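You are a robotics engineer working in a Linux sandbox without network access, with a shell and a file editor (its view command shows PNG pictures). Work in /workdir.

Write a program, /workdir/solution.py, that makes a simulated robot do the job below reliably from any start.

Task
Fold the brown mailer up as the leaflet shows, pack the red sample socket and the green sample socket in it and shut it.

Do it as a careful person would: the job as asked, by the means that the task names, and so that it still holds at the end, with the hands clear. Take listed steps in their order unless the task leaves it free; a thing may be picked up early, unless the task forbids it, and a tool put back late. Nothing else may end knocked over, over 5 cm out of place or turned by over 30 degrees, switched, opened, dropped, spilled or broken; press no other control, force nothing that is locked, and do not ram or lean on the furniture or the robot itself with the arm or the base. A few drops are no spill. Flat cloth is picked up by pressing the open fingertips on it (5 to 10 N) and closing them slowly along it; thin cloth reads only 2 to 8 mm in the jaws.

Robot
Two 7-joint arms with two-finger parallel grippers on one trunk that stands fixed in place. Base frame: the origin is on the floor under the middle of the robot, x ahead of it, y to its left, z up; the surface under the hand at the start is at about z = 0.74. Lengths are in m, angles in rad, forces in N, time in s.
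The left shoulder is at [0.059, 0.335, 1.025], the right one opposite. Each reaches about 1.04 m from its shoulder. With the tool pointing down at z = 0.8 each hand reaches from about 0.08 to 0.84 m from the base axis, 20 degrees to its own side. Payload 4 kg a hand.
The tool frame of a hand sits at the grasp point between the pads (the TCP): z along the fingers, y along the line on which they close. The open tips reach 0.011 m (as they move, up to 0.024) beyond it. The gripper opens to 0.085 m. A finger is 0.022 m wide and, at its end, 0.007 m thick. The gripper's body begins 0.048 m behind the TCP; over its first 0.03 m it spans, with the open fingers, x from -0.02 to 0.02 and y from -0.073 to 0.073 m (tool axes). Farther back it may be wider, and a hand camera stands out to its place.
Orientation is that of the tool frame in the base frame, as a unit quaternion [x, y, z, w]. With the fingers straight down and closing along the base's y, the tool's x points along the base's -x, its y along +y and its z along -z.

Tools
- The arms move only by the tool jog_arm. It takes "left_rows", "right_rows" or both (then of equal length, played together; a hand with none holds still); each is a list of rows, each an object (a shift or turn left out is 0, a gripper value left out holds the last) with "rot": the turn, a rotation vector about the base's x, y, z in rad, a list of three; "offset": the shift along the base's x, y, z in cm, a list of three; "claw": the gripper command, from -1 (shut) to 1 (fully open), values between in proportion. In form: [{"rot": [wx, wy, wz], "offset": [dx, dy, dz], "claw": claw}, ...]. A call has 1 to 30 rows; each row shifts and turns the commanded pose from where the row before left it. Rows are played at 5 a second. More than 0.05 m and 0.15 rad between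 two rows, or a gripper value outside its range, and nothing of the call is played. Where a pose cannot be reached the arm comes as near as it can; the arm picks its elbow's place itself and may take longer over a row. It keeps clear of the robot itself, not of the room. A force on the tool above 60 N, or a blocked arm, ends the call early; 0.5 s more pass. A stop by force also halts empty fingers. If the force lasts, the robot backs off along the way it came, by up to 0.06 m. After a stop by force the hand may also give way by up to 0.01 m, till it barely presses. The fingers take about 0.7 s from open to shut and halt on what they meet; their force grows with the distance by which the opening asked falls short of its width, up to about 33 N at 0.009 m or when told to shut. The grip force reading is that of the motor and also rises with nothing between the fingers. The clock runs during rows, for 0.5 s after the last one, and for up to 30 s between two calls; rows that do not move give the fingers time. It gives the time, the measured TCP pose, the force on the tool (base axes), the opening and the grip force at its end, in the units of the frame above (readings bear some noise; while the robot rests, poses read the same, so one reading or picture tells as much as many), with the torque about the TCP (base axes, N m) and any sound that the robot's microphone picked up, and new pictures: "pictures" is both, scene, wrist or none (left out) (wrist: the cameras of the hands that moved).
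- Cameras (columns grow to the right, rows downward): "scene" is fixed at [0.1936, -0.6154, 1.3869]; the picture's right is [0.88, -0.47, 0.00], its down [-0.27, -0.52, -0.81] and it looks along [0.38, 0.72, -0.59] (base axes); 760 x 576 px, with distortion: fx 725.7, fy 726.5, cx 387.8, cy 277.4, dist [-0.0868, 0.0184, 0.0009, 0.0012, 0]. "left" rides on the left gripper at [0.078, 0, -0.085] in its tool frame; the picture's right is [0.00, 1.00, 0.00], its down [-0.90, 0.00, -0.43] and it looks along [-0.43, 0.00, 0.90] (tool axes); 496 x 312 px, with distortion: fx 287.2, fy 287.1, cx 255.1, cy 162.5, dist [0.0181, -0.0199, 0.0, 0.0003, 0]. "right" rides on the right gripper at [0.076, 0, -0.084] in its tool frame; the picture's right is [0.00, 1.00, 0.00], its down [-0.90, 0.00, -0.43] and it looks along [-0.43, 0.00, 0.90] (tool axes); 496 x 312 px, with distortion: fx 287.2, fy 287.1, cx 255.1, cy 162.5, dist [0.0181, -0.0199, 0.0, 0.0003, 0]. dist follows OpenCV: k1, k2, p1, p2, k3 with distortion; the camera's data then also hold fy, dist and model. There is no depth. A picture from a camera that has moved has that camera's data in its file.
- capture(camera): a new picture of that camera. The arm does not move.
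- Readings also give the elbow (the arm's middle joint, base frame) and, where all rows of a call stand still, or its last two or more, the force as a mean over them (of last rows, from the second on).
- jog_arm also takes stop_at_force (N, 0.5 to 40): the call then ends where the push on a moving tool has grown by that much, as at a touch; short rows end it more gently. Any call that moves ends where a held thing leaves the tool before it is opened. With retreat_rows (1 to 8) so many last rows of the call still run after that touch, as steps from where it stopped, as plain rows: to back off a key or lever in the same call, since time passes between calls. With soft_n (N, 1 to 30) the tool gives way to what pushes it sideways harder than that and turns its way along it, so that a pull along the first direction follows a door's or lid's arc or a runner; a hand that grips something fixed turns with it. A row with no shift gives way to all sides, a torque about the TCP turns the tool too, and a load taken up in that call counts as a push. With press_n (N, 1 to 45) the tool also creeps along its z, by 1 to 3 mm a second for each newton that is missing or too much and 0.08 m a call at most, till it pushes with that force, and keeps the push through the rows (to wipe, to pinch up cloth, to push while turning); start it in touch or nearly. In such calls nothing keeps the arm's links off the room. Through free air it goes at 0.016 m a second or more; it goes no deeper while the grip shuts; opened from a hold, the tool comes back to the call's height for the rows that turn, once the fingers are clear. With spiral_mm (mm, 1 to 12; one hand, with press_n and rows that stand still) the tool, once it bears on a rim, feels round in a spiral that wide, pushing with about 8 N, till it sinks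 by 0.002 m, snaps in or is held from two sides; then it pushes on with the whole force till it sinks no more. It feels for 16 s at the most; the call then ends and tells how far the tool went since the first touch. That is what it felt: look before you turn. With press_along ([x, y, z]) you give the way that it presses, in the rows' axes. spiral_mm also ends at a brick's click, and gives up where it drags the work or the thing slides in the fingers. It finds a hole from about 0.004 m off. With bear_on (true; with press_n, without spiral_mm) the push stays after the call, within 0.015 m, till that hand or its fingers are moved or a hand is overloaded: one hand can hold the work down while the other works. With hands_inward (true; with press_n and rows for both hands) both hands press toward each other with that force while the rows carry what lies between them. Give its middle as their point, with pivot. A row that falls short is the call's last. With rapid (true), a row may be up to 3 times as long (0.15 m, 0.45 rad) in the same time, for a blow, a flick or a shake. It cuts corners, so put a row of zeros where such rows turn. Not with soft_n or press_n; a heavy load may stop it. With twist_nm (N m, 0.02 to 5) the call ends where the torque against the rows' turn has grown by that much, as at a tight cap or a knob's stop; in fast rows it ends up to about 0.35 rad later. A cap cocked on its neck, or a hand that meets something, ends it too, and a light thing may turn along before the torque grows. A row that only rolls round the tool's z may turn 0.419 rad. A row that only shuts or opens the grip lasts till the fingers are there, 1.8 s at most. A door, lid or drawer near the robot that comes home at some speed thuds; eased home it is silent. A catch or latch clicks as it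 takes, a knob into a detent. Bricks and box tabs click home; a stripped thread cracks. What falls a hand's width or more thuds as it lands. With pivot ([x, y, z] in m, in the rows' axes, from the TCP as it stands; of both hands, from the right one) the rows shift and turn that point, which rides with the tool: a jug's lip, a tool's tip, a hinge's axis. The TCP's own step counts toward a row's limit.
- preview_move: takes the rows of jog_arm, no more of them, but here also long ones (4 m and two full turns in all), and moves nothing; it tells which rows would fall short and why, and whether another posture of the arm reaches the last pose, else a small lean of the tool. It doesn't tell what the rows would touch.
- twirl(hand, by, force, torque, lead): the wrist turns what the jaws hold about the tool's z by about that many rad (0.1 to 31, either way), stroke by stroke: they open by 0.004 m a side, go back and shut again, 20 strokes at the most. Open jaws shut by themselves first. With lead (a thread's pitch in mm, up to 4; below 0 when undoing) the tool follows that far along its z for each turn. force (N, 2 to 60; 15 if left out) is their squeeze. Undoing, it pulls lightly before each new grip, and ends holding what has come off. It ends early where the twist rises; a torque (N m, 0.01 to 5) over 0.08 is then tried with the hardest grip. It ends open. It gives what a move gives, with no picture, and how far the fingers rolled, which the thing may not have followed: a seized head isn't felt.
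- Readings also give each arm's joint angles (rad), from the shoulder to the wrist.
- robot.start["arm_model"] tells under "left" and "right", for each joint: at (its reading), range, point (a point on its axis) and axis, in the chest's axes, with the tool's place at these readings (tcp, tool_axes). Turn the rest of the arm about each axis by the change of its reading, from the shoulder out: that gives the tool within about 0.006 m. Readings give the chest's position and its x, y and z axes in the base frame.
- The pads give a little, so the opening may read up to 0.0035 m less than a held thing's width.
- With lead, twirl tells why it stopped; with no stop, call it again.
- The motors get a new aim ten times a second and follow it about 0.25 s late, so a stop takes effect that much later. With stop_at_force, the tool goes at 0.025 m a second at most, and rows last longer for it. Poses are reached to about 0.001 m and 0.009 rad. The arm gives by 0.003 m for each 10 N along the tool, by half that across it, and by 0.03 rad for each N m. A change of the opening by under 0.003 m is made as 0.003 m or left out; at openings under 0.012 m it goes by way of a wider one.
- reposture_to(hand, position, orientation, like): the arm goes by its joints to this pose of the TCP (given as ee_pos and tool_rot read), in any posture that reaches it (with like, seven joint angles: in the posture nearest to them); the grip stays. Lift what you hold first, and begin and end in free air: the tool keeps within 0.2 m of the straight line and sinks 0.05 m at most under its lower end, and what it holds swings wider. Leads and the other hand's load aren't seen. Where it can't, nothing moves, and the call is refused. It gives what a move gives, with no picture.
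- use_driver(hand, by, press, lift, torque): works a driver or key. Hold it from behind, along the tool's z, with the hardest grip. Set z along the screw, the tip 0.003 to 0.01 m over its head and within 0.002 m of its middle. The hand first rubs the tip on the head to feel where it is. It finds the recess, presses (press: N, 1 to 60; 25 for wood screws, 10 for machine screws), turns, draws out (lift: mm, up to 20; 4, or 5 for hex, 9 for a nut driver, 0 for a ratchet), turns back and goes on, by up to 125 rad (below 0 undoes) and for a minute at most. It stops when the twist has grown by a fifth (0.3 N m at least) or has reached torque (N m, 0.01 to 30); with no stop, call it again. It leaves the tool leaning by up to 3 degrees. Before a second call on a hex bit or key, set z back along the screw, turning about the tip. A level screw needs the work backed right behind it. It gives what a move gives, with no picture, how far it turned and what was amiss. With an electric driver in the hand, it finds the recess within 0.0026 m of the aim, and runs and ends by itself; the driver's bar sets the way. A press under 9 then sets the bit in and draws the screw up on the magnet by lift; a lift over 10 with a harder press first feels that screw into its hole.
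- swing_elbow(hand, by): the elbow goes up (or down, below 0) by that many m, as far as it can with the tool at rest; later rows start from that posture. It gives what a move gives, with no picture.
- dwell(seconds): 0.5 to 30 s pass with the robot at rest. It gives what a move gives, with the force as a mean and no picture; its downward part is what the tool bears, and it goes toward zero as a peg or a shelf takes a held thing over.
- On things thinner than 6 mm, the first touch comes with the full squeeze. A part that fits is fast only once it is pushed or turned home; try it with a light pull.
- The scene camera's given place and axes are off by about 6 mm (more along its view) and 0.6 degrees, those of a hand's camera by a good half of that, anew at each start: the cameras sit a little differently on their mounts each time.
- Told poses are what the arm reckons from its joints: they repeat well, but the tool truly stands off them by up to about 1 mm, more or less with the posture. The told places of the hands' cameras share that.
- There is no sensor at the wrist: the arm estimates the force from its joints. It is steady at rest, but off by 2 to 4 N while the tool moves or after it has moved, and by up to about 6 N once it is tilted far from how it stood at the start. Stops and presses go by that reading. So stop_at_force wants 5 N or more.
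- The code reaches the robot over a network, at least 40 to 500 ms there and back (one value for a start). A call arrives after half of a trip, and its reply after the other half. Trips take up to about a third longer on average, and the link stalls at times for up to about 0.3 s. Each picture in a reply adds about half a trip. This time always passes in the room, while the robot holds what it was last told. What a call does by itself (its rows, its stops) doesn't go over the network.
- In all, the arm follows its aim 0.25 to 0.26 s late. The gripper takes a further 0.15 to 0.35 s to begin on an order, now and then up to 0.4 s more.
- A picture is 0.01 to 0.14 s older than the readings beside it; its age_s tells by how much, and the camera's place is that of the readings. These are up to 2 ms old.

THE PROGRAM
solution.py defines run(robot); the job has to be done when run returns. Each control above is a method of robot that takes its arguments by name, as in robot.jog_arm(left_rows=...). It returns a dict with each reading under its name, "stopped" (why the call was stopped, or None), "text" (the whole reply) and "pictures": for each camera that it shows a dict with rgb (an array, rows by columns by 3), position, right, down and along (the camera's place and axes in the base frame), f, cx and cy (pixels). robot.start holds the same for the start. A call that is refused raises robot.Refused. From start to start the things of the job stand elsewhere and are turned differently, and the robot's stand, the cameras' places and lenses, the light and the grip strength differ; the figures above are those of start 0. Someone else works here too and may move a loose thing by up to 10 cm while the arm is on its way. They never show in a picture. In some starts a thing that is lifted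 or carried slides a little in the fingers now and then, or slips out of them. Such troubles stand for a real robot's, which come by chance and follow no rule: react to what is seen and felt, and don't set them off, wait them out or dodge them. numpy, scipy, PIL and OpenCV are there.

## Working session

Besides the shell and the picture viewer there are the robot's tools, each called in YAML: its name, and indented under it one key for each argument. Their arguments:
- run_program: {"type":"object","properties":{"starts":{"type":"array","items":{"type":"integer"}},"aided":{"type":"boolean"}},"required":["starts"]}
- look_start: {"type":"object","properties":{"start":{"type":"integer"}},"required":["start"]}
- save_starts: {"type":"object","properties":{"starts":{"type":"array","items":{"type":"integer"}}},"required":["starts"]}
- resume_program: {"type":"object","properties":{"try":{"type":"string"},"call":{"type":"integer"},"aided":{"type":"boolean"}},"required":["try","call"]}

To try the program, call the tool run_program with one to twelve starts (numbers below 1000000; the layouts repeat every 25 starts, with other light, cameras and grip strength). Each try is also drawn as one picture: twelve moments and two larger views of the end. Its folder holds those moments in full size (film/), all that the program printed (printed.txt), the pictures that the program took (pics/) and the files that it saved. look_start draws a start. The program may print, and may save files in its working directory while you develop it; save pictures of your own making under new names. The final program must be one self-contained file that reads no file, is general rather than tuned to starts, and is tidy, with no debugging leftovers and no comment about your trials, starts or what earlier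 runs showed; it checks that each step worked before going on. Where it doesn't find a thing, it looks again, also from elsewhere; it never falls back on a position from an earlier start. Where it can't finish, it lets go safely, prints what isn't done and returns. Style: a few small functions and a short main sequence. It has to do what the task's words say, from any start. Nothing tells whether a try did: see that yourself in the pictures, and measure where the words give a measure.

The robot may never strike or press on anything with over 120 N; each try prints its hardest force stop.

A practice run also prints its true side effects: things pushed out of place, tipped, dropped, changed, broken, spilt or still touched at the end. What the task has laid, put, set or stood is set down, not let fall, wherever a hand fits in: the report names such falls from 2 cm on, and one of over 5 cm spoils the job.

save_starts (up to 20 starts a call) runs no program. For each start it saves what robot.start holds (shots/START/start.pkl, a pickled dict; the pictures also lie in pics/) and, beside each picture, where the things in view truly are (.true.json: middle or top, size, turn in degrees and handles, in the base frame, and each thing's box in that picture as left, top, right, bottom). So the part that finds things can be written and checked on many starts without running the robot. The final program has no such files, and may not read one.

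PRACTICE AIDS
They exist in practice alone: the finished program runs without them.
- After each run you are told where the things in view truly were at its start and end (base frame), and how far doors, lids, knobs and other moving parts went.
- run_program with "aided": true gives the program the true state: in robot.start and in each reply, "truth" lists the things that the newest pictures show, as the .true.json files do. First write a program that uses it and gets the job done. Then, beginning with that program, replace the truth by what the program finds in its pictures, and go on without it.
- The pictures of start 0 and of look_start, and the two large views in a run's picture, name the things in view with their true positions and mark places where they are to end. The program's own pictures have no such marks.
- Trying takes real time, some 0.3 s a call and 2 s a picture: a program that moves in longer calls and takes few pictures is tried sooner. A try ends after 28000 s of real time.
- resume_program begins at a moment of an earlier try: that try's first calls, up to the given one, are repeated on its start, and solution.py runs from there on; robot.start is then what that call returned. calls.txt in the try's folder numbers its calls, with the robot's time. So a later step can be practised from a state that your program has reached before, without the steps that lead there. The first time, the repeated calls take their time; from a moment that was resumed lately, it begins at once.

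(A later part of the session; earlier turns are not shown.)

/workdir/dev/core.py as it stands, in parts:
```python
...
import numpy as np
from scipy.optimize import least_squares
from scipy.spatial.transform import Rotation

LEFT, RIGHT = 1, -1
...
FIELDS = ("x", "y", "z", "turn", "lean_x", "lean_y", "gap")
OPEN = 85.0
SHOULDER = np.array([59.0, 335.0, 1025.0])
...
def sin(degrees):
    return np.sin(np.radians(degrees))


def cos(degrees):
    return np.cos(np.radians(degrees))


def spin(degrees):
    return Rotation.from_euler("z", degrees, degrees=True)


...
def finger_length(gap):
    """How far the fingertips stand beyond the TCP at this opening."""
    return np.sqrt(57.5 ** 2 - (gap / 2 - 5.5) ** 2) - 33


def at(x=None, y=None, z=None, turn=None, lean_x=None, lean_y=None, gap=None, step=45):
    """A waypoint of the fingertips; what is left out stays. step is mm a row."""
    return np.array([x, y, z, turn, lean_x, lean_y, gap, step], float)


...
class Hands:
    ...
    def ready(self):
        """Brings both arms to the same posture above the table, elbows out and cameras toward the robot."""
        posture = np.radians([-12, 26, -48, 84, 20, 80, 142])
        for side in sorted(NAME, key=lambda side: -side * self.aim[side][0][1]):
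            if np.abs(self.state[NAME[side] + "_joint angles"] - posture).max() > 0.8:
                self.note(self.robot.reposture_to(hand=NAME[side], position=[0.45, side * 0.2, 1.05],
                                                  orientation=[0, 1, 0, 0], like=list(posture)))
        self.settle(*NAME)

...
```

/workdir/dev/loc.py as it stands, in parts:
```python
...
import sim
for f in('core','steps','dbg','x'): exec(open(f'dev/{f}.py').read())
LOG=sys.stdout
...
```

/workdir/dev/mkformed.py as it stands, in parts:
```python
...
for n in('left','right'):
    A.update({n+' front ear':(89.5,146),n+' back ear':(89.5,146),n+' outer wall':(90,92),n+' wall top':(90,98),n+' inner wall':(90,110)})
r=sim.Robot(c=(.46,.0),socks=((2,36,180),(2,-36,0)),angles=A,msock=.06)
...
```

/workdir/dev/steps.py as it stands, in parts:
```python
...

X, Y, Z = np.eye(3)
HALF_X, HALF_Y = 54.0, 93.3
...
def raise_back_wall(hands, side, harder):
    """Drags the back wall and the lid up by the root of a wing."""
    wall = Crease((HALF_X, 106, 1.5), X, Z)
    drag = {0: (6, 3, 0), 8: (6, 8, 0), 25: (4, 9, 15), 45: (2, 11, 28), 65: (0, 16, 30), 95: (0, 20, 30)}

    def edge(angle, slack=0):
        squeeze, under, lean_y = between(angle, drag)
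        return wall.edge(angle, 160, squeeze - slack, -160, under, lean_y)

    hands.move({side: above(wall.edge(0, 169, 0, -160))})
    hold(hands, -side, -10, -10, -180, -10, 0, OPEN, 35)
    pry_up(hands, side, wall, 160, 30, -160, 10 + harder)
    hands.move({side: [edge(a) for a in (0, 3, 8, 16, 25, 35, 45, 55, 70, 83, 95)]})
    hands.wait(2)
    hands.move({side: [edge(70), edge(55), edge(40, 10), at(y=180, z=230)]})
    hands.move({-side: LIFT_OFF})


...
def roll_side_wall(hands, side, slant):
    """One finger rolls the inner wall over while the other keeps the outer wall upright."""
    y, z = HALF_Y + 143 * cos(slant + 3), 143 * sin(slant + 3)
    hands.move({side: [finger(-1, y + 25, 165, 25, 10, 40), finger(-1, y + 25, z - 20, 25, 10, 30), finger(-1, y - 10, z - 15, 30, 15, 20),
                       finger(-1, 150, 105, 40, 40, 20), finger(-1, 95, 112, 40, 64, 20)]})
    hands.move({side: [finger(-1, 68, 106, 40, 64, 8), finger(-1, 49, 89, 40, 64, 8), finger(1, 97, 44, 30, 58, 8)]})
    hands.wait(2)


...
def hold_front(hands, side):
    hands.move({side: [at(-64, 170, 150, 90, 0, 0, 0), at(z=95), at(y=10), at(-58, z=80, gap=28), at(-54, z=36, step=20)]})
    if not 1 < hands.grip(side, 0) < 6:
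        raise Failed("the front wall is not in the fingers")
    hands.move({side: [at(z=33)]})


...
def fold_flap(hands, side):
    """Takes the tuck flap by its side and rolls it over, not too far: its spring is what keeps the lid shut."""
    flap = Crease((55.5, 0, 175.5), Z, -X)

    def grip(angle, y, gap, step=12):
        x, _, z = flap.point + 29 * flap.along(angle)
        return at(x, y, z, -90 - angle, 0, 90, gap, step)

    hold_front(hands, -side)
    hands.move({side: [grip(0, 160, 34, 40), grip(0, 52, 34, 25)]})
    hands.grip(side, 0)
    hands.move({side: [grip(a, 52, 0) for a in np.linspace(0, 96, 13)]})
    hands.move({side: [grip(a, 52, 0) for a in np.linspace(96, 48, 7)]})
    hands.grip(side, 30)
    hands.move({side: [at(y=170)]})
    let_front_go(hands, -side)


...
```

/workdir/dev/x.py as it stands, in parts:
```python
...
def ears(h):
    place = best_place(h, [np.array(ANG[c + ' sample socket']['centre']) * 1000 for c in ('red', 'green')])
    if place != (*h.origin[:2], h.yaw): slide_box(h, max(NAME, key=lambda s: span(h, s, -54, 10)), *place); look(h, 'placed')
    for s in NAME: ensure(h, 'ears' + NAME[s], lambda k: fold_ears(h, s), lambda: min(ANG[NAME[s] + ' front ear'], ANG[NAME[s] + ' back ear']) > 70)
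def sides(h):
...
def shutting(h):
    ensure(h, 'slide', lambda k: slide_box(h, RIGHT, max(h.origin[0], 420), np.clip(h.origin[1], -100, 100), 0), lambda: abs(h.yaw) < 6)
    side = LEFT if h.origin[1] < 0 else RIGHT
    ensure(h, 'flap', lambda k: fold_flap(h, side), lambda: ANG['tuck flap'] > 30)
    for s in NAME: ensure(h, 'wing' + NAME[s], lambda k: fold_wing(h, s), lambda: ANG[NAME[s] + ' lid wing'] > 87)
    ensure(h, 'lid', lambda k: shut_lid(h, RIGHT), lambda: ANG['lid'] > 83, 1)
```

View /workdir/v/a.png

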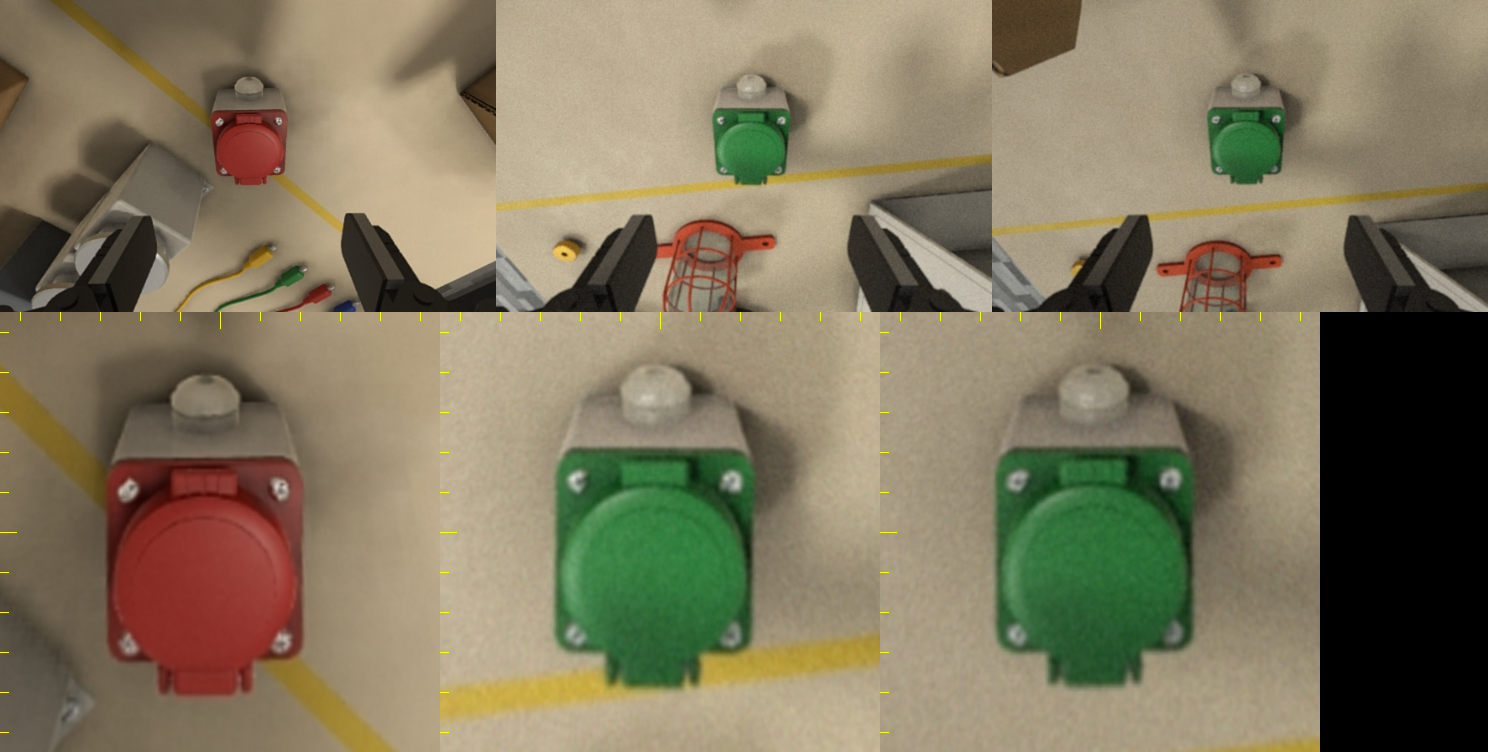

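```bash
cd /workdir && cat > dev/eyes.py <<'E'


# ---------------------------------------------------------------- seeing

TABLE = 740.0


def prism(outline, low, high):
    """Points all along the two rims of an upright prism."""
    corners = np.array(outline, float)
    rim = np.vstack([np.linspace(a, b, int(np.linalg.norm(b - a) / 6) + 1, endpoint=False)
                     for a, b in zip(corners, np.roll(corners, -1, axis=0))])
    return np.vstack([np.c_[rim, np.full(len(rim), z)] for z in (low, high)])


def rectangle(x0, x1, y0, y1):
    return [(x0, y0), (x1, y0), (x1, y1), (x0, y1)]


def mailer_panels():
    """For each panel of the flat mailer: its parent, a point on its crease, the crease's axis and its outline."""
    tuck = [(228, 77.5), (270, 77.5), (284, 71.6), (290, 57.5)]
    ear = [(57.5, 90), (120.5, 90), (119, 114), (105, 139.5), (57.5, 139.5)]
    wing = [(126, 82), (127, 91), (137, 114), (152, 132), (170, 142), (200, 142), (221, 82)]
    panels = {"front": ("floor", (-54, 0), Y, rectangle(-123, -54, -90, 90)),
              "back": ("floor", (54, 0), -Y, rectangle(54, 123, -90, 90)),
              "lid": ("back", (123, 0), -Y, rectangle(123, 228, -82, 82)),
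              "flap": ("lid", (228, 0), -Y, tuck + [(x, -y) for x, y in tuck[::-1]])}
    for side in NAME:
        for name, parent, crease, outline in (
                ("front ear", "front", 90, [(-x, y) for x, y in ear]), ("back ear", "back", 90, ear),
                ("wing", "lid", 82, wing), ("outer", "floor", 93.3, rectangle(-55, 55, 93.3, 162.3)),
                ("top", ("outer", side), 162.3, rectangle(-51, 51, 162.3, 169.1)),
                ("inner", ("top", side), 169.1, rectangle(-49, 49, 169.1, 237.3))):
            panels[name, side] = (parent, (0, side * crease), side * X, [(x, side * y) for x, y in outline])
    return panels


class Mailer:
    """The mailer's shape. Its values are x, y and yaw, then the angle of each crease."""

    panels = mailer_panels()
    points = {name: prism(panel[3], 0, 3) for name, panel in panels.items()}
    floor = prism(rectangle(-54, 54, -93.3, 93.3), 0, 3)
    index = {name: 3 + i for i, name in enumerate(panels)}

    def solids(self, values):
        frames = {"floor": (spin(values[2]).as_matrix(), np.array([*values[:2], TABLE]))}
        solids = [self.floor @ frames["floor"][0].T + frames["floor"][1]]
        for (name, (parent, crease, axis, _)), angle in zip(self.panels.items(), values[3:]):
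            turn, shift = frames[parent]
            folded = turn @ cv2.Rodrigues(axis * np.radians(angle))[0]
            frames[name] = folded, shift + (turn - folded) @ [*crease, 1.5]
            solids.append(self.points[name] @ folded.T + frames[name][1])
        return solids


class Socket:
    """The coloured parts of a socket: flange, lid and hinge. Its values are x, y, yaw and the height that it stands at."""

    parts = [prism([(x * a, y * b) for x, y, pair in ((1, 1, 1), (-1, 1, -1), (-1, -1, 1), (1, -1, -1))
                    for a, b in ((25, 22), (22, 25))[::pair]], 38, 43),
             prism([(22 * cos(a), 22 * sin(a)) for a in range(0, 360, 20)], 44, 55),
             prism(rectangle(15, 28.5, -11.5, 11.5), 44, 55)]

    def solids(self, values):
        return [spin(values[2]).apply(part) + [*values[:2], TABLE + values[3]] for part in self.parts]


class View:
    """A picture from a hand's camera, free of distortion, with the fingers left out."""

    def __init__(self, side, picture, tcp, tool, gap):
        self.side = side
        self.position = np.array(picture["position"]) * 1000
        self.axes = np.array([picture["right"], picture["down"], picture["along"]])
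        self.lens = np.array([[picture["f"], 0, picture["cx"]], [0, picture["fy"], picture["cy"]], [0, 0, 1]])
        rgb = cv2.undistort(np.ascontiguousarray(picture["rgb"]), self.lens, np.array(picture["dist"], float))
        red, green, blue = np.log(cv2.GaussianBlur(rgb.astype(np.float32), (0, 0), 0.7) + 2).transpose(2, 0, 1)
        self.warmth, self.redness, self.greenness = red - blue, red - np.maximum(green, blue), green - np.maximum(red, blue)
        tip = finger_length(gap)
        fingers = [tcp + tool.apply(np.vstack([prism(rectangle(-16, 16, gap / 2 - 5, gap / 2 + 16), tip - 40, tip + 5),
                                               prism(rectangle(-22, 22, gap / 2 - 20, 75), -50, -45)]) * [1, way, 1])
                   for way in (1, -1)]
        self.clear = np.pad(self.draw(fingers, np.zeros(6))[3:-3, 3:-3] == 0, 3)
        hue = cv2.GaussianBlur(red - green - 0.35 * self.warmth, (0, 0), 1.2)
        gaudy = (np.abs(hue - np.median(hue[self.clear])) > 0.1).astype(np.uint8)
        self.plain = self.clear & (cv2.dilate(gaudy, np.ones((3, 3))) == 0)

    def project(self, points, mount):
        """mount is how far the camera sits off its told place (mm) and axes (degrees)."""
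        local = ((points - self.position) @ self.axes.T - mount[:3]) @ cv2.Rodrigues(np.radians(mount[3:]))[0]
        return local[:, :2] / np.maximum(local[:, 2:], 10) * self.lens.diagonal()[:2] + self.lens[:2, 2]

    def draw(self, solids, mount, scale=1):
        """The silhouette of convex solids."""
        mask = np.zeros([round(size * scale) for size in self.warmth.shape], np.uint8)
        pixels = (((self.project(np.vstack(solids), mount) + 0.5) * scale - 0.5) * 8).astype(np.int32)
        for outline in np.split(pixels, np.cumsum([len(solid) for solid in solids])[:-1]):
            cv2.fillConvexPoly(mask, cv2.convexHull(outline), 1, shift=3)
        return mask


def sample(image, points):
    points = points.astype(np.float32).reshape(len(points), -1, 2)
    return cv2.remap(image.astype(np.float32), points[..., 0], points[..., 1], cv2.INTER_LINEAR)


class Fit:
    """Matches a shape's silhouette to where some views show its colour.

    colour(view, mask) gives an image from 0 (not that colour) to 1 and the pixels that count."""

    def __init__(self, shape, views, colour, mounts):
        self.shape, self.views, self.colour, self.mounts = shape, views, colour, mounts

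    def masks(self, values, scale=1):
        solids = self.shape.solids(values)
        return [view.draw(solids, self.mounts[view.side], scale) for view in self.views]

    def best(self, candidates, near=None, scale=0.25):
        """The candidate whose silhouettes correlate best with the colour."""
        targets = []
        for view, mask in zip(self.views, self.masks(near) if near is not None else [None] * len(self.views)):
            tone, valid = (cv2.resize(np.float32(image), None, fx=scale, fy=scale, interpolation=cv2.INTER_AREA)
                           for image in self.colour(view, mask))
            targets.append((valid > 0.5, tone[valid > 0.5] - tone[valid > 0.5].mean()))

        def score(values):
            shown = [(mask[valid], tone) for mask, (valid, tone) in zip(self.masks(values, scale), targets)]
            spread = sum(mask.sum() * (1 - mask.mean()) for mask, _ in shown)
            return sum(tone @ mask for mask, tone in shown) / np.sqrt(spread + 1)

        return max(candidates, key=score)

    def edges(self, view, solids, reach):
        """The points that lie on the silhouette, their normals, and by how many pixels the colour reaches beyond them."""
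        mount = self.mounts[view.side]
        mask = cv2.resize(np.float32(view.draw(solids, mount, 2)), view.warmth.shape[::-1], interpolation=cv2.INTER_AREA)
        tone, valid = self.colour(view, mask > 0.5)
        soft = cv2.GaussianBlur(mask, (0, 0), 1.5)
        pixels = view.project(np.vstack(solids), mount)
        normals = -np.hstack([sample(slope, pixels) for slope in np.gradient(soft)[::-1]])
        steep = np.linalg.norm(normals, axis=1)
        chosen = np.flatnonzero((steep > 0.15) & (sample(soft, pixels)[:, 0] < 0.72) & (sample(valid, pixels)[:, 0] > 0.9))
        normals = normals[chosen] / steep[chosen, None]
        across = pixels[chosen, None] + np.arange(-reach, reach + 1)[:, None] * normals[:, None]
        return chosen, normals, sample((tone - mask) * valid, across).sum(axis=1) if len(chosen) else np.zeros(0)

    def refine(self, values, spread, calibrate=False, reaches=(20, 20, 14, 14, 9, 9, 6, 6, 4, 4, 4)):
        """Gauss-Newton on the edges. spread tells how far each value may be off; calibrate also fits the cameras' mounts."""
        free = np.flatnonzero(spread)
        spread = np.r_[spread[free], 0.5, np.tile(np.repeat([3.0, 0.4], 3), 2) * (1 if calibrate else 1e-6)]
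        values, change = np.array(values, float), np.zeros(len(spread))
        for reach in reaches:
            solids = self.shape.solids(values)
            points = np.vstack(solids)
            nudged = [np.vstack(self.shape.solids(values + 0.01 * unit)) for unit in np.eye(len(values))[free]]
            matrix, vector = np.diag(spread ** -2), -change * spread ** -2
            for view in self.views:
                chosen, normals, offsets = self.edges(view, solids, reach)
                mount = self.mounts[view.side]
                here = view.project(points[chosen], mount)
                moved = [view.project(other[chosen], mount) for other in nudged] + [here + 0.01 * normals]
                moved += [view.project(points[chosen], mount + 0.01 * unit) if side == view.side else here
                          for side in NAME for unit in np.eye(6)]
                slopes = ((np.array(moved) - here) * normals).sum(axis=2) / 0.01
                offsets = offsets - change[len(free)]
                weights = 1 / (1 + (offsets * 5 / reach) ** 2) / (reach / 3) ** 2
                matrix += slopes * weights @ slopes.T
                vector += slopes @ (weights * offsets)
            step = np.linalg.solve(matrix, vector)
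            change += step
            values[free] += step[:len(free)]
            for side, part in zip(NAME, step[-12:].reshape(2, 6)):
                self.mounts[side] = self.mounts[side] + part
        return values

    def misfit(self, values):
        """The share of the silhouette that the colour contradicts, slivers aside."""
        wrong, area = 0, 1
        for view, mask in zip(self.views, self.masks(values)):
            tone, valid = self.colour(view, mask)
            near = cv2.dilate(mask, np.ones((25, 25))) & valid
            wrong += cv2.morphologyEx(((tone > 0.5) != mask) & near, cv2.MORPH_OPEN, np.ones((4, 4))).sum()
            area += (mask & valid).sum()
        return wrong / area if area > 300 else 1.0


def card(view, mask):
    """Card is warmer in colour than the table. The two levels are read inside and around the silhouette, if there is one."""
    low, high = np.percentile(view.warmth[view.plain], [20, 95])
    if mask is not None:
        inside = (cv2.erode(np.uint8(mask), np.ones((7, 7))) > 0) & view.plain
        around = (cv2.dilate(np.uint8(mask), np.ones((41, 41))) > cv2.dilate(np.uint8(mask), np.ones((7, 7)))) & view.plain
        if min(inside.sum(), around.sum()) > 300:
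            low = np.median(view.warmth[around])
            high = max(np.percentile(view.warmth[inside], 35), low + 0.2)
    return np.clip((view.warmth - (low + high) / 2) / (high - low) * 1.4 + 0.5, 0, 1), view.plain
E
sed -i 's/^X, Y, Z = np.eye(3)$//' dev/steps.py && sed -i 's/^OPEN = 85.0$/OPEN = 85.0\nX, Y, Z = np.eye(3)/' dev/core.py
cat > dev/off.py <<'E'
"""offline helpers for perception"""
import pickle,sys,os,time; os.chdir('/workdir')
for f in('core','eyes'): exec(open(f'dev/{f}.py').read())
np.set_printoptions(suppress=True,precision=1,linewidth=220)
TN={'front':'front wall','back':'back wall','lid':'lid','flap':'tuck flap'}
for sd in NAME:
    for k,n in(('front ear','front ear'),('back ear','back ear'),('wing','lid wing'),('outer','outer wall'),('top','wall top'),('inner','inner wall')): TN[k,sd]=NAME[sd]+' '+n
def sh(k): return k if isinstance(k,str) else 'RL'[k[1]>0]+k[0].replace('front ear','fe').replace('back ear','be')
def load(run): return pickle.load(open(f'runs/{run}/data.pkl','rb'))
def views(d,gap=85): return [View(v[0],v[2],*v[3],v[4] if len(v)>4 else gap) for v in d['views']]
def overlay(fit,values,d,mode='rgb'):
    out=[]
    for v,m,raw in zip(fit.views,fit.masks(values),d['views']):
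        if mode=='rgb': im=cv2.undistort(np.ascontiguousarray(raw[2]['rgb'][:,:,::-1]),v.lens,np.array(raw[2]['dist'],float))
        else:
            t,ok=fit.colour(v,m); im=np.repeat((t*200+30).astype(np.uint8)[...,None],3,2); im[~ok]=(120,60,0)
        cv2.drawContours(im,cv2.findContours(m,cv2.RETR_LIST,cv2.CHAIN_APPROX_NONE)[0],-1,(0,0,255),1); out.append(im)
    return np.hstack(out)
def save(rows,s=.8): cv2.imwrite('v/a.png',cv2.resize(np.vstack(rows),None,fx=s,fy=s,interpolation=cv2.INTER_AREA))
E
cat > /tmp/p1.py <<'E'
exec(open('/workdir/dev/off.py').read())
import itertools
rows=[]
for s in (8,14,18,23):
    D=load(f'037_start{s}'); d=D[0]; t0=time.time()
    fit=Fit(Mailer(),views(d),card,{sd:np.zeros(6) for sd in NAME})
    v=fit.best([np.r_[x,y,w,np.zeros(16)] for x in range(270,561,29) for y in range(-150,271,30) for w in range(-45,46,15)]); t1=time.time()
    v0=v[:3].copy(); sp=np.r_[50,50,20,np.zeros(16)]
    v=fit.refine(v,sp); v1=v[:3].copy(); v=fit.refine(v,sp,True,(9,6,6,4,4,4,3,3))
    print(s,d['origin'][:2],d['yaw'],v0,v1,v[:3].round(2),fit.mounts,'%.3f'%fit.misfit(v),'%.1f %.1f'%(t1-t0,time.time()-t1)); rows.append(overlay(fit,v,d,'t'))
save(rows)
E
python3 /tmp/p1.py
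```

```text
8 [507.  11.] 0.0 [502.   0.   0.] [503.8  14.   -0. ] [505.9  12.3  -0.1] {1: array([ 4.6, -2.3, -2.5,  0.1, -0.1,  0.9]), -1: array([-0.1, -1.1,  0.8,  0.4, -0.1,  0.2])} 0.000 1.4 0.4
14 [432.  62.] -28.0 [444.  60. -30.] [432.3  61.7 -28.6] [431.6  60.9 -28.6] {1: array([1.9, 0.5, 7.3, 0.1, 0.1, 0.1]), -1: array([-0.7,  1.6, -2.5, -0.2, -0. , -0.3])} 0.001 1.4 0.4
18 [303.  88.] -11.0 [299.  90. -15.] [302.3  88.1 -11.2] [302.4  89.5 -11.3] {1: array([-1. ,  1. ,  3.5, -0.1,  0.1,  0.3]), -1: array([-4.2, -2.5, -3.6,  0.3, -0.1,  0.1])} 0.000 1.4 0.4
23 [493. -79.] 15.0 [502. -90.  15.] [493.6 -79.5  15.2] [493.4 -79.3  15.4] {1: array([-0.2,  3.3, -4.7,  0. ,  0.2,  0.1]), -1: array([ 1.9,  1.5,  0.1, -0. ,  0.1,  0.1])} 0.001 1.4 0.4
```

View /workdir/v/a.png

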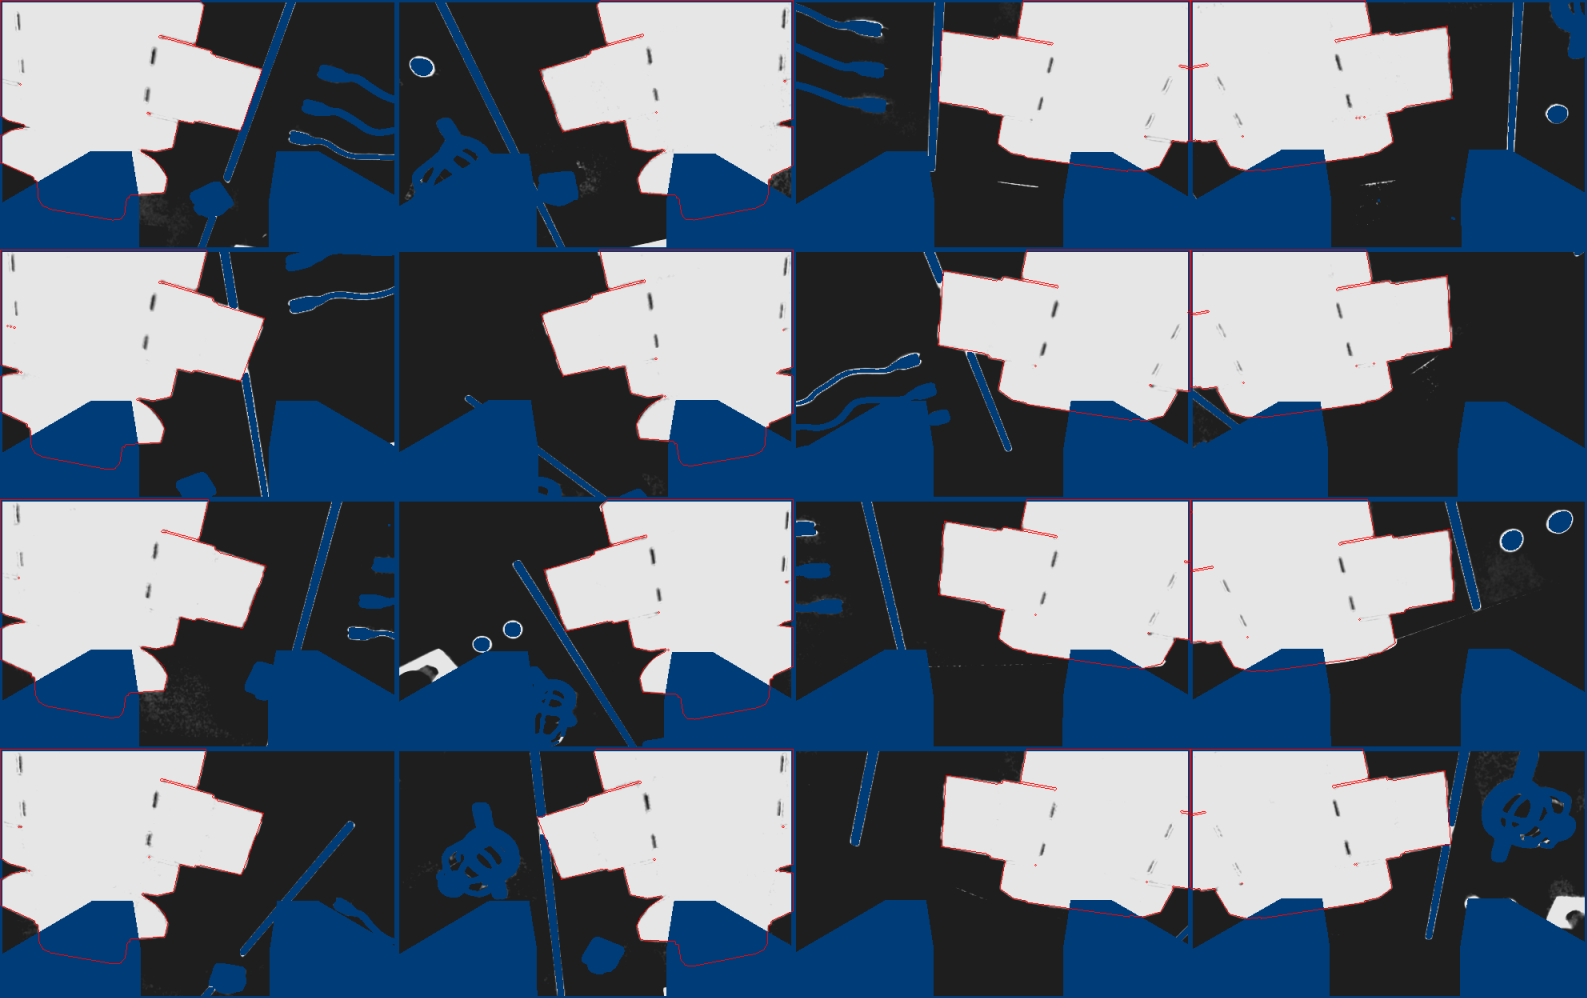

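```bash
cd /workdir && python3 - <<'E'
s=open('/workdir/dev/eyes.py').read()
s=s.replace('''        mask = cv2.resize(np.float32(view.draw(solids, mount, 2)), view.warmth.shape[::-1], interpolation=cv2.INTER_AREA)
''','''        mask = cv2.morphologyEx(view.draw(solids, mount, 2), cv2.MORPH_CLOSE, np.ones((5, 5)))
        mask = cv2.resize(np.float32(mask), view.warmth.shape[::-1], interpolation=cv2.INTER_AREA)
''')
s=s.replace('''rectangle(-16, 16, gap / 2 - 5, gap / 2 + 16), tip - 40, tip + 5),
                                               prism(rectangle(-22, 22, gap / 2 - 20, 75), -50, -45)])''','''rectangle(-15, 15, gap / 2 - 5, gap / 2 + 15), tip - 40, tip + 4),
                                               prism(rectangle(-20, 20, gap / 2 - 5, 70), -50, -45)])''')
s+='''

def varied(values, name, angles):
    """The mailer's values with one crease at each of these angles."""
    return [np.where(np.arange(len(values)) == Mailer.index[name], angle, values) for angle in angles]


def search(fit, values, reach_x, reach_y):
    """The best place on a grid around these values."""
    return fit.best([values + np.r_[x, y, yaw, np.zeros(len(values) - 3)] for yaw in range(-45, 46, 15)
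                     for x in np.linspace(-reach_x, reach_x, reach_x // 14) for y in np.linspace(-reach_y, reach_y, reach_y // 14)])


def follow(fit, values, expected):
    """Fits the mailer after a step that should have brought some creases to the expected angles."""
    values, spread = values.copy(), np.r_[30, 30, 15, np.full(len(values) - 3, 3.0)]
    for name, angle in expected.items():
        values[Mailer.index[name]], spread[Mailer.index[name]] = angle, 12
    guess = values.copy()
    values = fit.refine(values, spread)
    for attempt in range(3):
        if attempt == 1:
            values = search(fit, guess, 126, 126)
        before = values
        for name in (Mailer.panels if attempt else expected):
            values = fit.best([values] + varied(values, name, range(0, 101, 10)), values, 0.5)
        if attempt or np.any(values != before):
            values = fit.refine(values, spread * (3 if attempt else 1))
        if fit.misfit(values) < 0.01:
            break
    return values
'''
open('/workdir/dev/eyes.py','w').write(s)
E
cat >> dev/off.py <<'E'
def EXP(tag):
    sd=LEFT if tag.endswith(('left','L')) else RIGHT
    if tag=='front': return {'front':78}
    if tag=='back1': return {'back':42}
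    if tag=='back2': return {'back':78}
    if tag.startswith('ears'): return {('front ear',sd):84,('back ear',sd):84}
    if tag.startswith('raise'): return {('outer',sd):39,('inner',sd):9}
    if tag.startswith('lock'): return {('outer',sd):90,('top',sd):90,('inner',sd):90,'front':87,'back':87,('front ear',sd):90,('back ear',sd):90}
    if tag=='flap': return {'flap':46}
    if tag.startswith('wing'): return {('wing',sd):95}
    if tag=='lid': return {'lid':91,'flap':88}
    return {}
def report(d,v,fit):
    e=v[:3]-[*d['origin'][:2],d['yaw']]; t=''
    for k,i in Mailer.index.items():
        tr=dict.get(d['angles'],TN[k])
        if tr is not None and abs(tr-v[i])>3: t+=f' {sh(k)}={v[i]:.0f}/{tr:.0f}'
        elif tr is None and k in EXP(d['tag']): t+=f' {sh(k)}={v[i]:.0f}/?'
    return f"{d['tag']:10s} {e} mis {fit.misfit(v):.3f}{t}"
E
cat > /tmp/p2.py <<'E'
exec(open('/workdir/dev/off.py').read())
rows=[]; show=sys.argv[2].split(',') if len(sys.argv)>2 else []
for run in sys.argv[1].split(','):
    D=[d for d in load(run) if len(d['views'])>1]; M={sd:np.zeros(6) for sd in NAME}; print('==',run)
    for i,d in enumerate(D):
        t0=time.time(); fit=Fit(Mailer(),views(d),card,M)
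        if i==0:
            sp=np.r_[50,50,20,np.zeros(16)]; v=fit.refine(fit.refine(search(fit,np.r_[410,50,np.zeros(17)],154,210),sp),sp,True,(9,6,6,4,4,4,3,3))
        else: v=follow(fit,v,EXP(d['tag']))
        print(report(d,v,fit),'%.1fs'%(time.time()-t0))
        if f'{run[9:]}:{i}' in show: rows.append(overlay(fit,v,d))
if rows: save(rows)
E
python3 /tmp/p2.py 037_start8,037_start14,037_start18,037_start23
```

```text
== 037_start8
flat       [-1.1  1.4 -0.1] mis 0.000 1.6s
front      [-1.8  1.1  0.1] mis 0.000 0.3s
back1      [-1.5  0.7  0.2] mis 0.001 back=42/? 0.3s
back2      [-1.5  0.8  0.2] mis 0.001 back=77/? 0.3s
earsleft   [-1.9  1.   0.3] mis 0.000 Lbe=100/87 0.5s
earsright  [-1.1  0.8  0.1] mis 0.000 Lbe=100/87 Rbe=96/84 0.5s
raiseright [-1.5  0.7  0.1] mis 0.000 Lbe=100/87 Rbe=95/84 0.3s
raiseleft  [-0.7  1.1  0.1] mis 0.000 Lbe=100/87 Louter=38/? Linner=13/9 Rbe=95/84 0.3s
lockL      [-1.2  1.3  0.1] mis 0.001 front=89/? back=86/? Lbe=90/? Ltop=92/88 Rbe=95/84 0.7s
lockR      [-0.8  0.5 -0.3] mis 0.001 front=89/? back=87/? flap=4/1 Lwing=5/1 Ltop=92/87 Rbe=90/? Rwing=3/-1 0.7s
red        [-1.   0.3 -0.3] mis 0.026 flap=4/1 Lwing=4/1 Ltop=80/87 Rwing=3/-1 2.2s
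green      [-0.8  0.3 -0.2] mis 0.028 flap=4/1 Lwing=5/1 Ltop=81/87 Rwing=4/-1 Rtop=81/91 2.2s
green      [-1.2  0.3 -0.2] mis 0.061 flap=4/1 Lwing=5/1 Ltop=91/87 Rwing=3/-1 Rtop=82/91 2.2s
slide      [-1.7  0.9  0.2] mis 0.060 flap=4/1 Lwing=5/1 Ltop=80/87 Rwing=3/-1 Rtop=81/91 2.2s
flap       [-0.4  0.7  0. ] mis 0.057 Ltop=80/87 Rtop=81/91 2.2s
wingleft   [-0.9  0.3 -0.1] mis 0.057 Lwing=86/95 Ltop=80/87 Rtop=81/91 2.4s
wingright  [-1.4  0.8  0.3] mis 0.056 Ltop=80/87 Rwing=107/94 Rtop=81/91 2.5s
lid        [-1.   0.6  0. ] mis 0.001 lid=91/? flap=88/? Ltop=80/87 Rwing=107/94 Rtop=81/91 0.3s
== 037_start14
flat       [-0.4 -1.1 -0.6] mis 0.001 1.7s
front      [-0.2 -1.2 -0.2] mis 0.002 0.3s
back1      [-0.2 -1.3 -0.2] mis 0.001 back=42/? Lwing=4/-0 0.3s
back2      [-0.1 -1.6 -0.3] mis 0.002 back=77/? 0.3s
earsleft   [ 0.2 -1.8 -0.2] mis 0.001 Lbe=96/84 0.6s
earsright  [ 0.3 -1.6  0.1] mis 0.000 Lbe=94/84 Rfe=78/84 1.9s
raiseright [-0.  -1.9 -0. ] mis 0.001 Lbe=93/84 Rfe=78/84 0.4s
raiseleft  [ 0.8 -1.4 -0.1] mis 0.001 Lbe=93/84 Rfe=78/84 0.4s
lockL      [ 1.5 -1.2 -0.1] mis 0.004 Lfe=43/85 Lbe=88/84 Louter=47/51 Ltop=58/31 Linner=49/78 2.1s
lockL      [ 0.4 -1.7  0.3] mis 0.003 front=78/? back=77/? Lfe=88/? Lbe=93/? Ltop=32/29 Linner=72/78 Rfe=49/80 0.7s
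== 037_start18
flat       [-0.5  1.5 -0.3] mis 0.000 1.6s
nudged     [ 0.6  1.1 -0.3] mis 0.000 0.3s
front      [-0.5  0.8  0. ] mis 0.001 0.6s
back1      [-0.   1.3  0.3] mis 0.001 back=40/? 0.3s
back2      [0.2 1.3 0.2] mis 0.001 back=77/? 0.3s
earsleft   [-0.4  1.8  0.3] mis 0.000 Lbe=79/87 0.6s
earsright  [0.5 1.  0.1] mis 0.000 Lbe=78/87 Louter=4/0 Rbe=102/84 0.6s
raiseright [ 0.8  1.  -0.1] mis 0.000 Lbe=77/87 Rbe=103/84 0.6s
raiseleft  [ 0.4  1.2 -0.1] mis 0.000 Lbe=77/87 Louter=40/? Ltop=-3/1 Rbe=103/84 0.6s
lockL      [0.6 1.7 0.1] mis 0.003 front=89/? back=88/? Lwing=-3/1 Ltop=70/91 0.8s
lockR      [-0.2  1.2 -0.4] mis 0.001 front=90/? back=87/? Ltop=71/90 Rfe=97/85 Rbe=90/84 Rtop=-13/0 Rinner=43/30 0.7s
lockR      [ 0.2  1.  -0.5] mis 0.002 front=89/? back=88/? Ltop=71/88 Rfe=96/86 Rbe=90/? 0.7s
== 037_start23
flat       [ 0.4 -0.3  0.4] mis 0.001 1.7s
front      [-0.3 -0.6  0.1] mis 0.001 0.4s
back1      [-0.4  0.2  0.1] mis 0.001 back=1/? 0.7s
back2      [-0.4  0.2  0.1] mis 0.001 back=0/? Rbe=-4/0 0.7s
earsleft   [0.2 0.7 0.1] mis 0.001 Rbe=-3/0 0.7s
earsleft   [-0.3 -0.2  0.4] mis 0.000 Linner=-3/-0 0.7s
```

```bash
cd /workdir && cat >> dev/eyes.py <<'E'


def tint(colour):
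    """Tells where a view shows a socket's red or green."""
    def tone(view, mask=None):
        level = view.redness - 0.55 if colour == "red" else view.greenness - 0.33
        return np.clip(level * 2.5 + 0.5, 0, 1), view.clear
    return tone


def spot(views, mounts, colour):
    """Where the largest round patch of this colour and of a socket's size lies, or None."""
    found = []
    for view in views:
        tone, valid = tint(colour)(view)
        depth = cv2.distanceTransform(np.uint8(binary_fill_holes(tone > 0.5) & valid), cv2.DIST_L2, 5)
        peaks = (depth == cv2.dilate(depth, np.ones((31, 31)))) & (depth > 6)
        for row, column in np.argwhere(peaks):
            point, distance = view.on_level(column, row, TABLE + 48, mounts[view.side])
            radius = depth[row, column] * distance / view.lens[0, 0]
            if 15 < radius < 32 and distance < 700:
                found.append((radius, *point))
    return np.array(max(found)[1:]) if found else None
E
python3 - <<'E'
s=open('/workdir/dev/eyes.py').read()
s=s.replace('''    def draw(self''','''    def on_level(self, column, row, z, mount):
        """The point at this height that a pixel shows, and its depth."""
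        ray = cv2.Rodrigues(np.radians(mount[3:]))[0] @ np.linalg.solve(self.lens, [column, row, 1]) @ self.axes
        eye = self.position + mount[:3] @ self.axes
        depth = (z - eye[2]) / ray[2]
        return eye + depth * ray, depth

    def draw(self''')
open('/workdir/dev/eyes.py','w').write(s)
s=open('/workdir/dev/core.py').read()
s=s.replace("from scipy.optimize import least_squares\n","from scipy.ndimage import binary_fill_holes\n")
open('/workdir/dev/core.py','w').write(s)
E
cat > /tmp/p3.py <<'E'
exec(open('/workdir/dev/off.py').read())
from scipy.optimize import minimize
D=load('037_start8'); M={sd:np.zeros(6) for sd in NAME}; fit=Fit(Mailer(),views(D[0]),card,M)
sp=np.r_[50,50,20,np.zeros(16)]; v=fit.refine(fit.refine(search(fit,np.r_[410,50,np.zeros(17)],154,210),sp),sp,True,(9,6,6,4,4,4,3,3))
def parts(p):
    h,z0,z1,r,z2,hx,hy,hz0,hz1,lx=p
    return [prism([(x*a,y*b) for x,y,pair in((1,1,1),(-1,1,-1),(-1,-1,1),(1,-1,-1)) for a,b in((h,h-3),(h-3,h))[::pair]],z0,z1),prism([(lx+r*cos(a),r*sin(a)) for a in range(0,360,20)],z1,z2),prism(rectangle(15,hx,-hy,hy),hz0,hz1)]
cases=[]
for d in D:
    for c in('red','green'):
        if d['tag'] in('socket '+c,'flat','slide'):
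            t=d['angles'][c+' sample socket']; vs=views(d,80 if len(d['views'])==1 else 85); p=spot(vs,M,c)
            f=Fit(Socket(),vs,tint(c),M); w=f.best([np.r_[p[:2],a,0] for a in range(0,360,10)],None,.5); w=f.refine(w,np.r_[10,10,20,0],False,(9,6,6,4,4))
            w=min((f.refine(w+[0,0,a,0],np.r_[10,10,20,0],False,(6,4,4)) for a in(0,90,180,270)),key=lambda w:sum(np.abs((f.colour(v)[0]-m)*v.clear).sum() for v,m in zip(f.views,f.masks(w))))
            e=spin(-w[2]).apply(np.r_[w[:2]-np.array(t['centre'][:2])*1000,0])
            print(d['tag'],c,'spot',p[:2]-np.array(t['centre'][:2])*1000,'fit',e[:2],(w[2]-t['yaw']-90+180)%360-180,'%.3f'%f.misfit(w))
            if d['tag']!='slide': cases.append((f,w,d))
def cost(p):
    Socket.parts=parts(p); c=0
    for f,w,d in cases:
        for v in f.views:
            m=cv2.resize(np.float32(v.draw(f.shape.solids(w),M[v.side],3)),v.warmth.shape[::-1],interpolation=cv2.INTER_AREA)
            c+=np.abs((f.colour(v)[0]-m)*v.clear).sum()
    return c
p=np.array([25,38,43,22,55,28.5,11.5,44,55,0.])
for it in range(3):
    for rep in range(3):
        for i in range(len(p)): p=min((p+np.eye(len(p))[i]*s for s in(-1.5,-.5,0,.5,1.5)),key=cost)
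    print(p,cost(p)); cases=[(f,f.refine(w,np.r_[10,10,20,0],False,(4,4,3)),d) for f,w,d in cases]
for f,w,d in cases:
    c='red' if abs(w[1]-226)<30 else 'green'; t=d['angles'][c+' sample socket']; print(spin(-w[2]).apply(np.r_[w[:2]-np.array(t['centre'][:2])*1000,0])[:2],end=' ')
save([np.hstack([overlay(f,w,d)[50:220,170:330] for f,w,d in cases if len(f.views)==1][::2])],3)
E
python3 /tmp/p3.py
```

```text
flat red spot [-4.7  4.1] fit [-2.8 -4.5] 89.68994832694943 0.000
flat green spot [-4.9 -3.3] fit [0.4 7.6] -89.10817274251838 0.054
socket red red spot [-3.7  3.2] fit [-9.2  0.1] -179.34059363590887 0.046
socket red red spot [-3.7  3.7] fit [-9.6  0.3] -179.28281109664363 0.042
socket green green spot [-2.7 -3. ] fit [-7.6  1.7] 178.67534402055503 0.047
socket green green spot [-2.6 -2.9] fit [-7.4  1.7] 178.7652932841484 0.046
socket green green spot [-2.1 -2.7] fit [-7.1  1.7] 179.4057468196774 0.047
socket green green spot [-2.2 -2.8] fit [-7.4  1.8] 179.767498037962 0.045
slide red spot [7.3 1. ] fit [-4.2  5.2] -96.18646509192354 0.190
slide green spot [5.3 0.1] fit [-6.1  1.4] -159.4147456336778 0.226
[24.5 37.5 42.5 22.  56.  24.   8.5 40.5 50.5 -0.5] 9953.017
[24.5 37.  42.  21.5 56.5 19.5  4.  36.  46.  -0.5] 9913.539
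[24.5 37.  42.  21.  57.  15.  -0.5 31.5 41.5 -0.5] 9950.782
[-2.8 -4.4] [1.6 9.3] [-9.2  0.3] [-9.7  0.4] [-7.8  1.9] [-7.8  1.8] [-7.4  1.8] [-7.5  2. ] 
```

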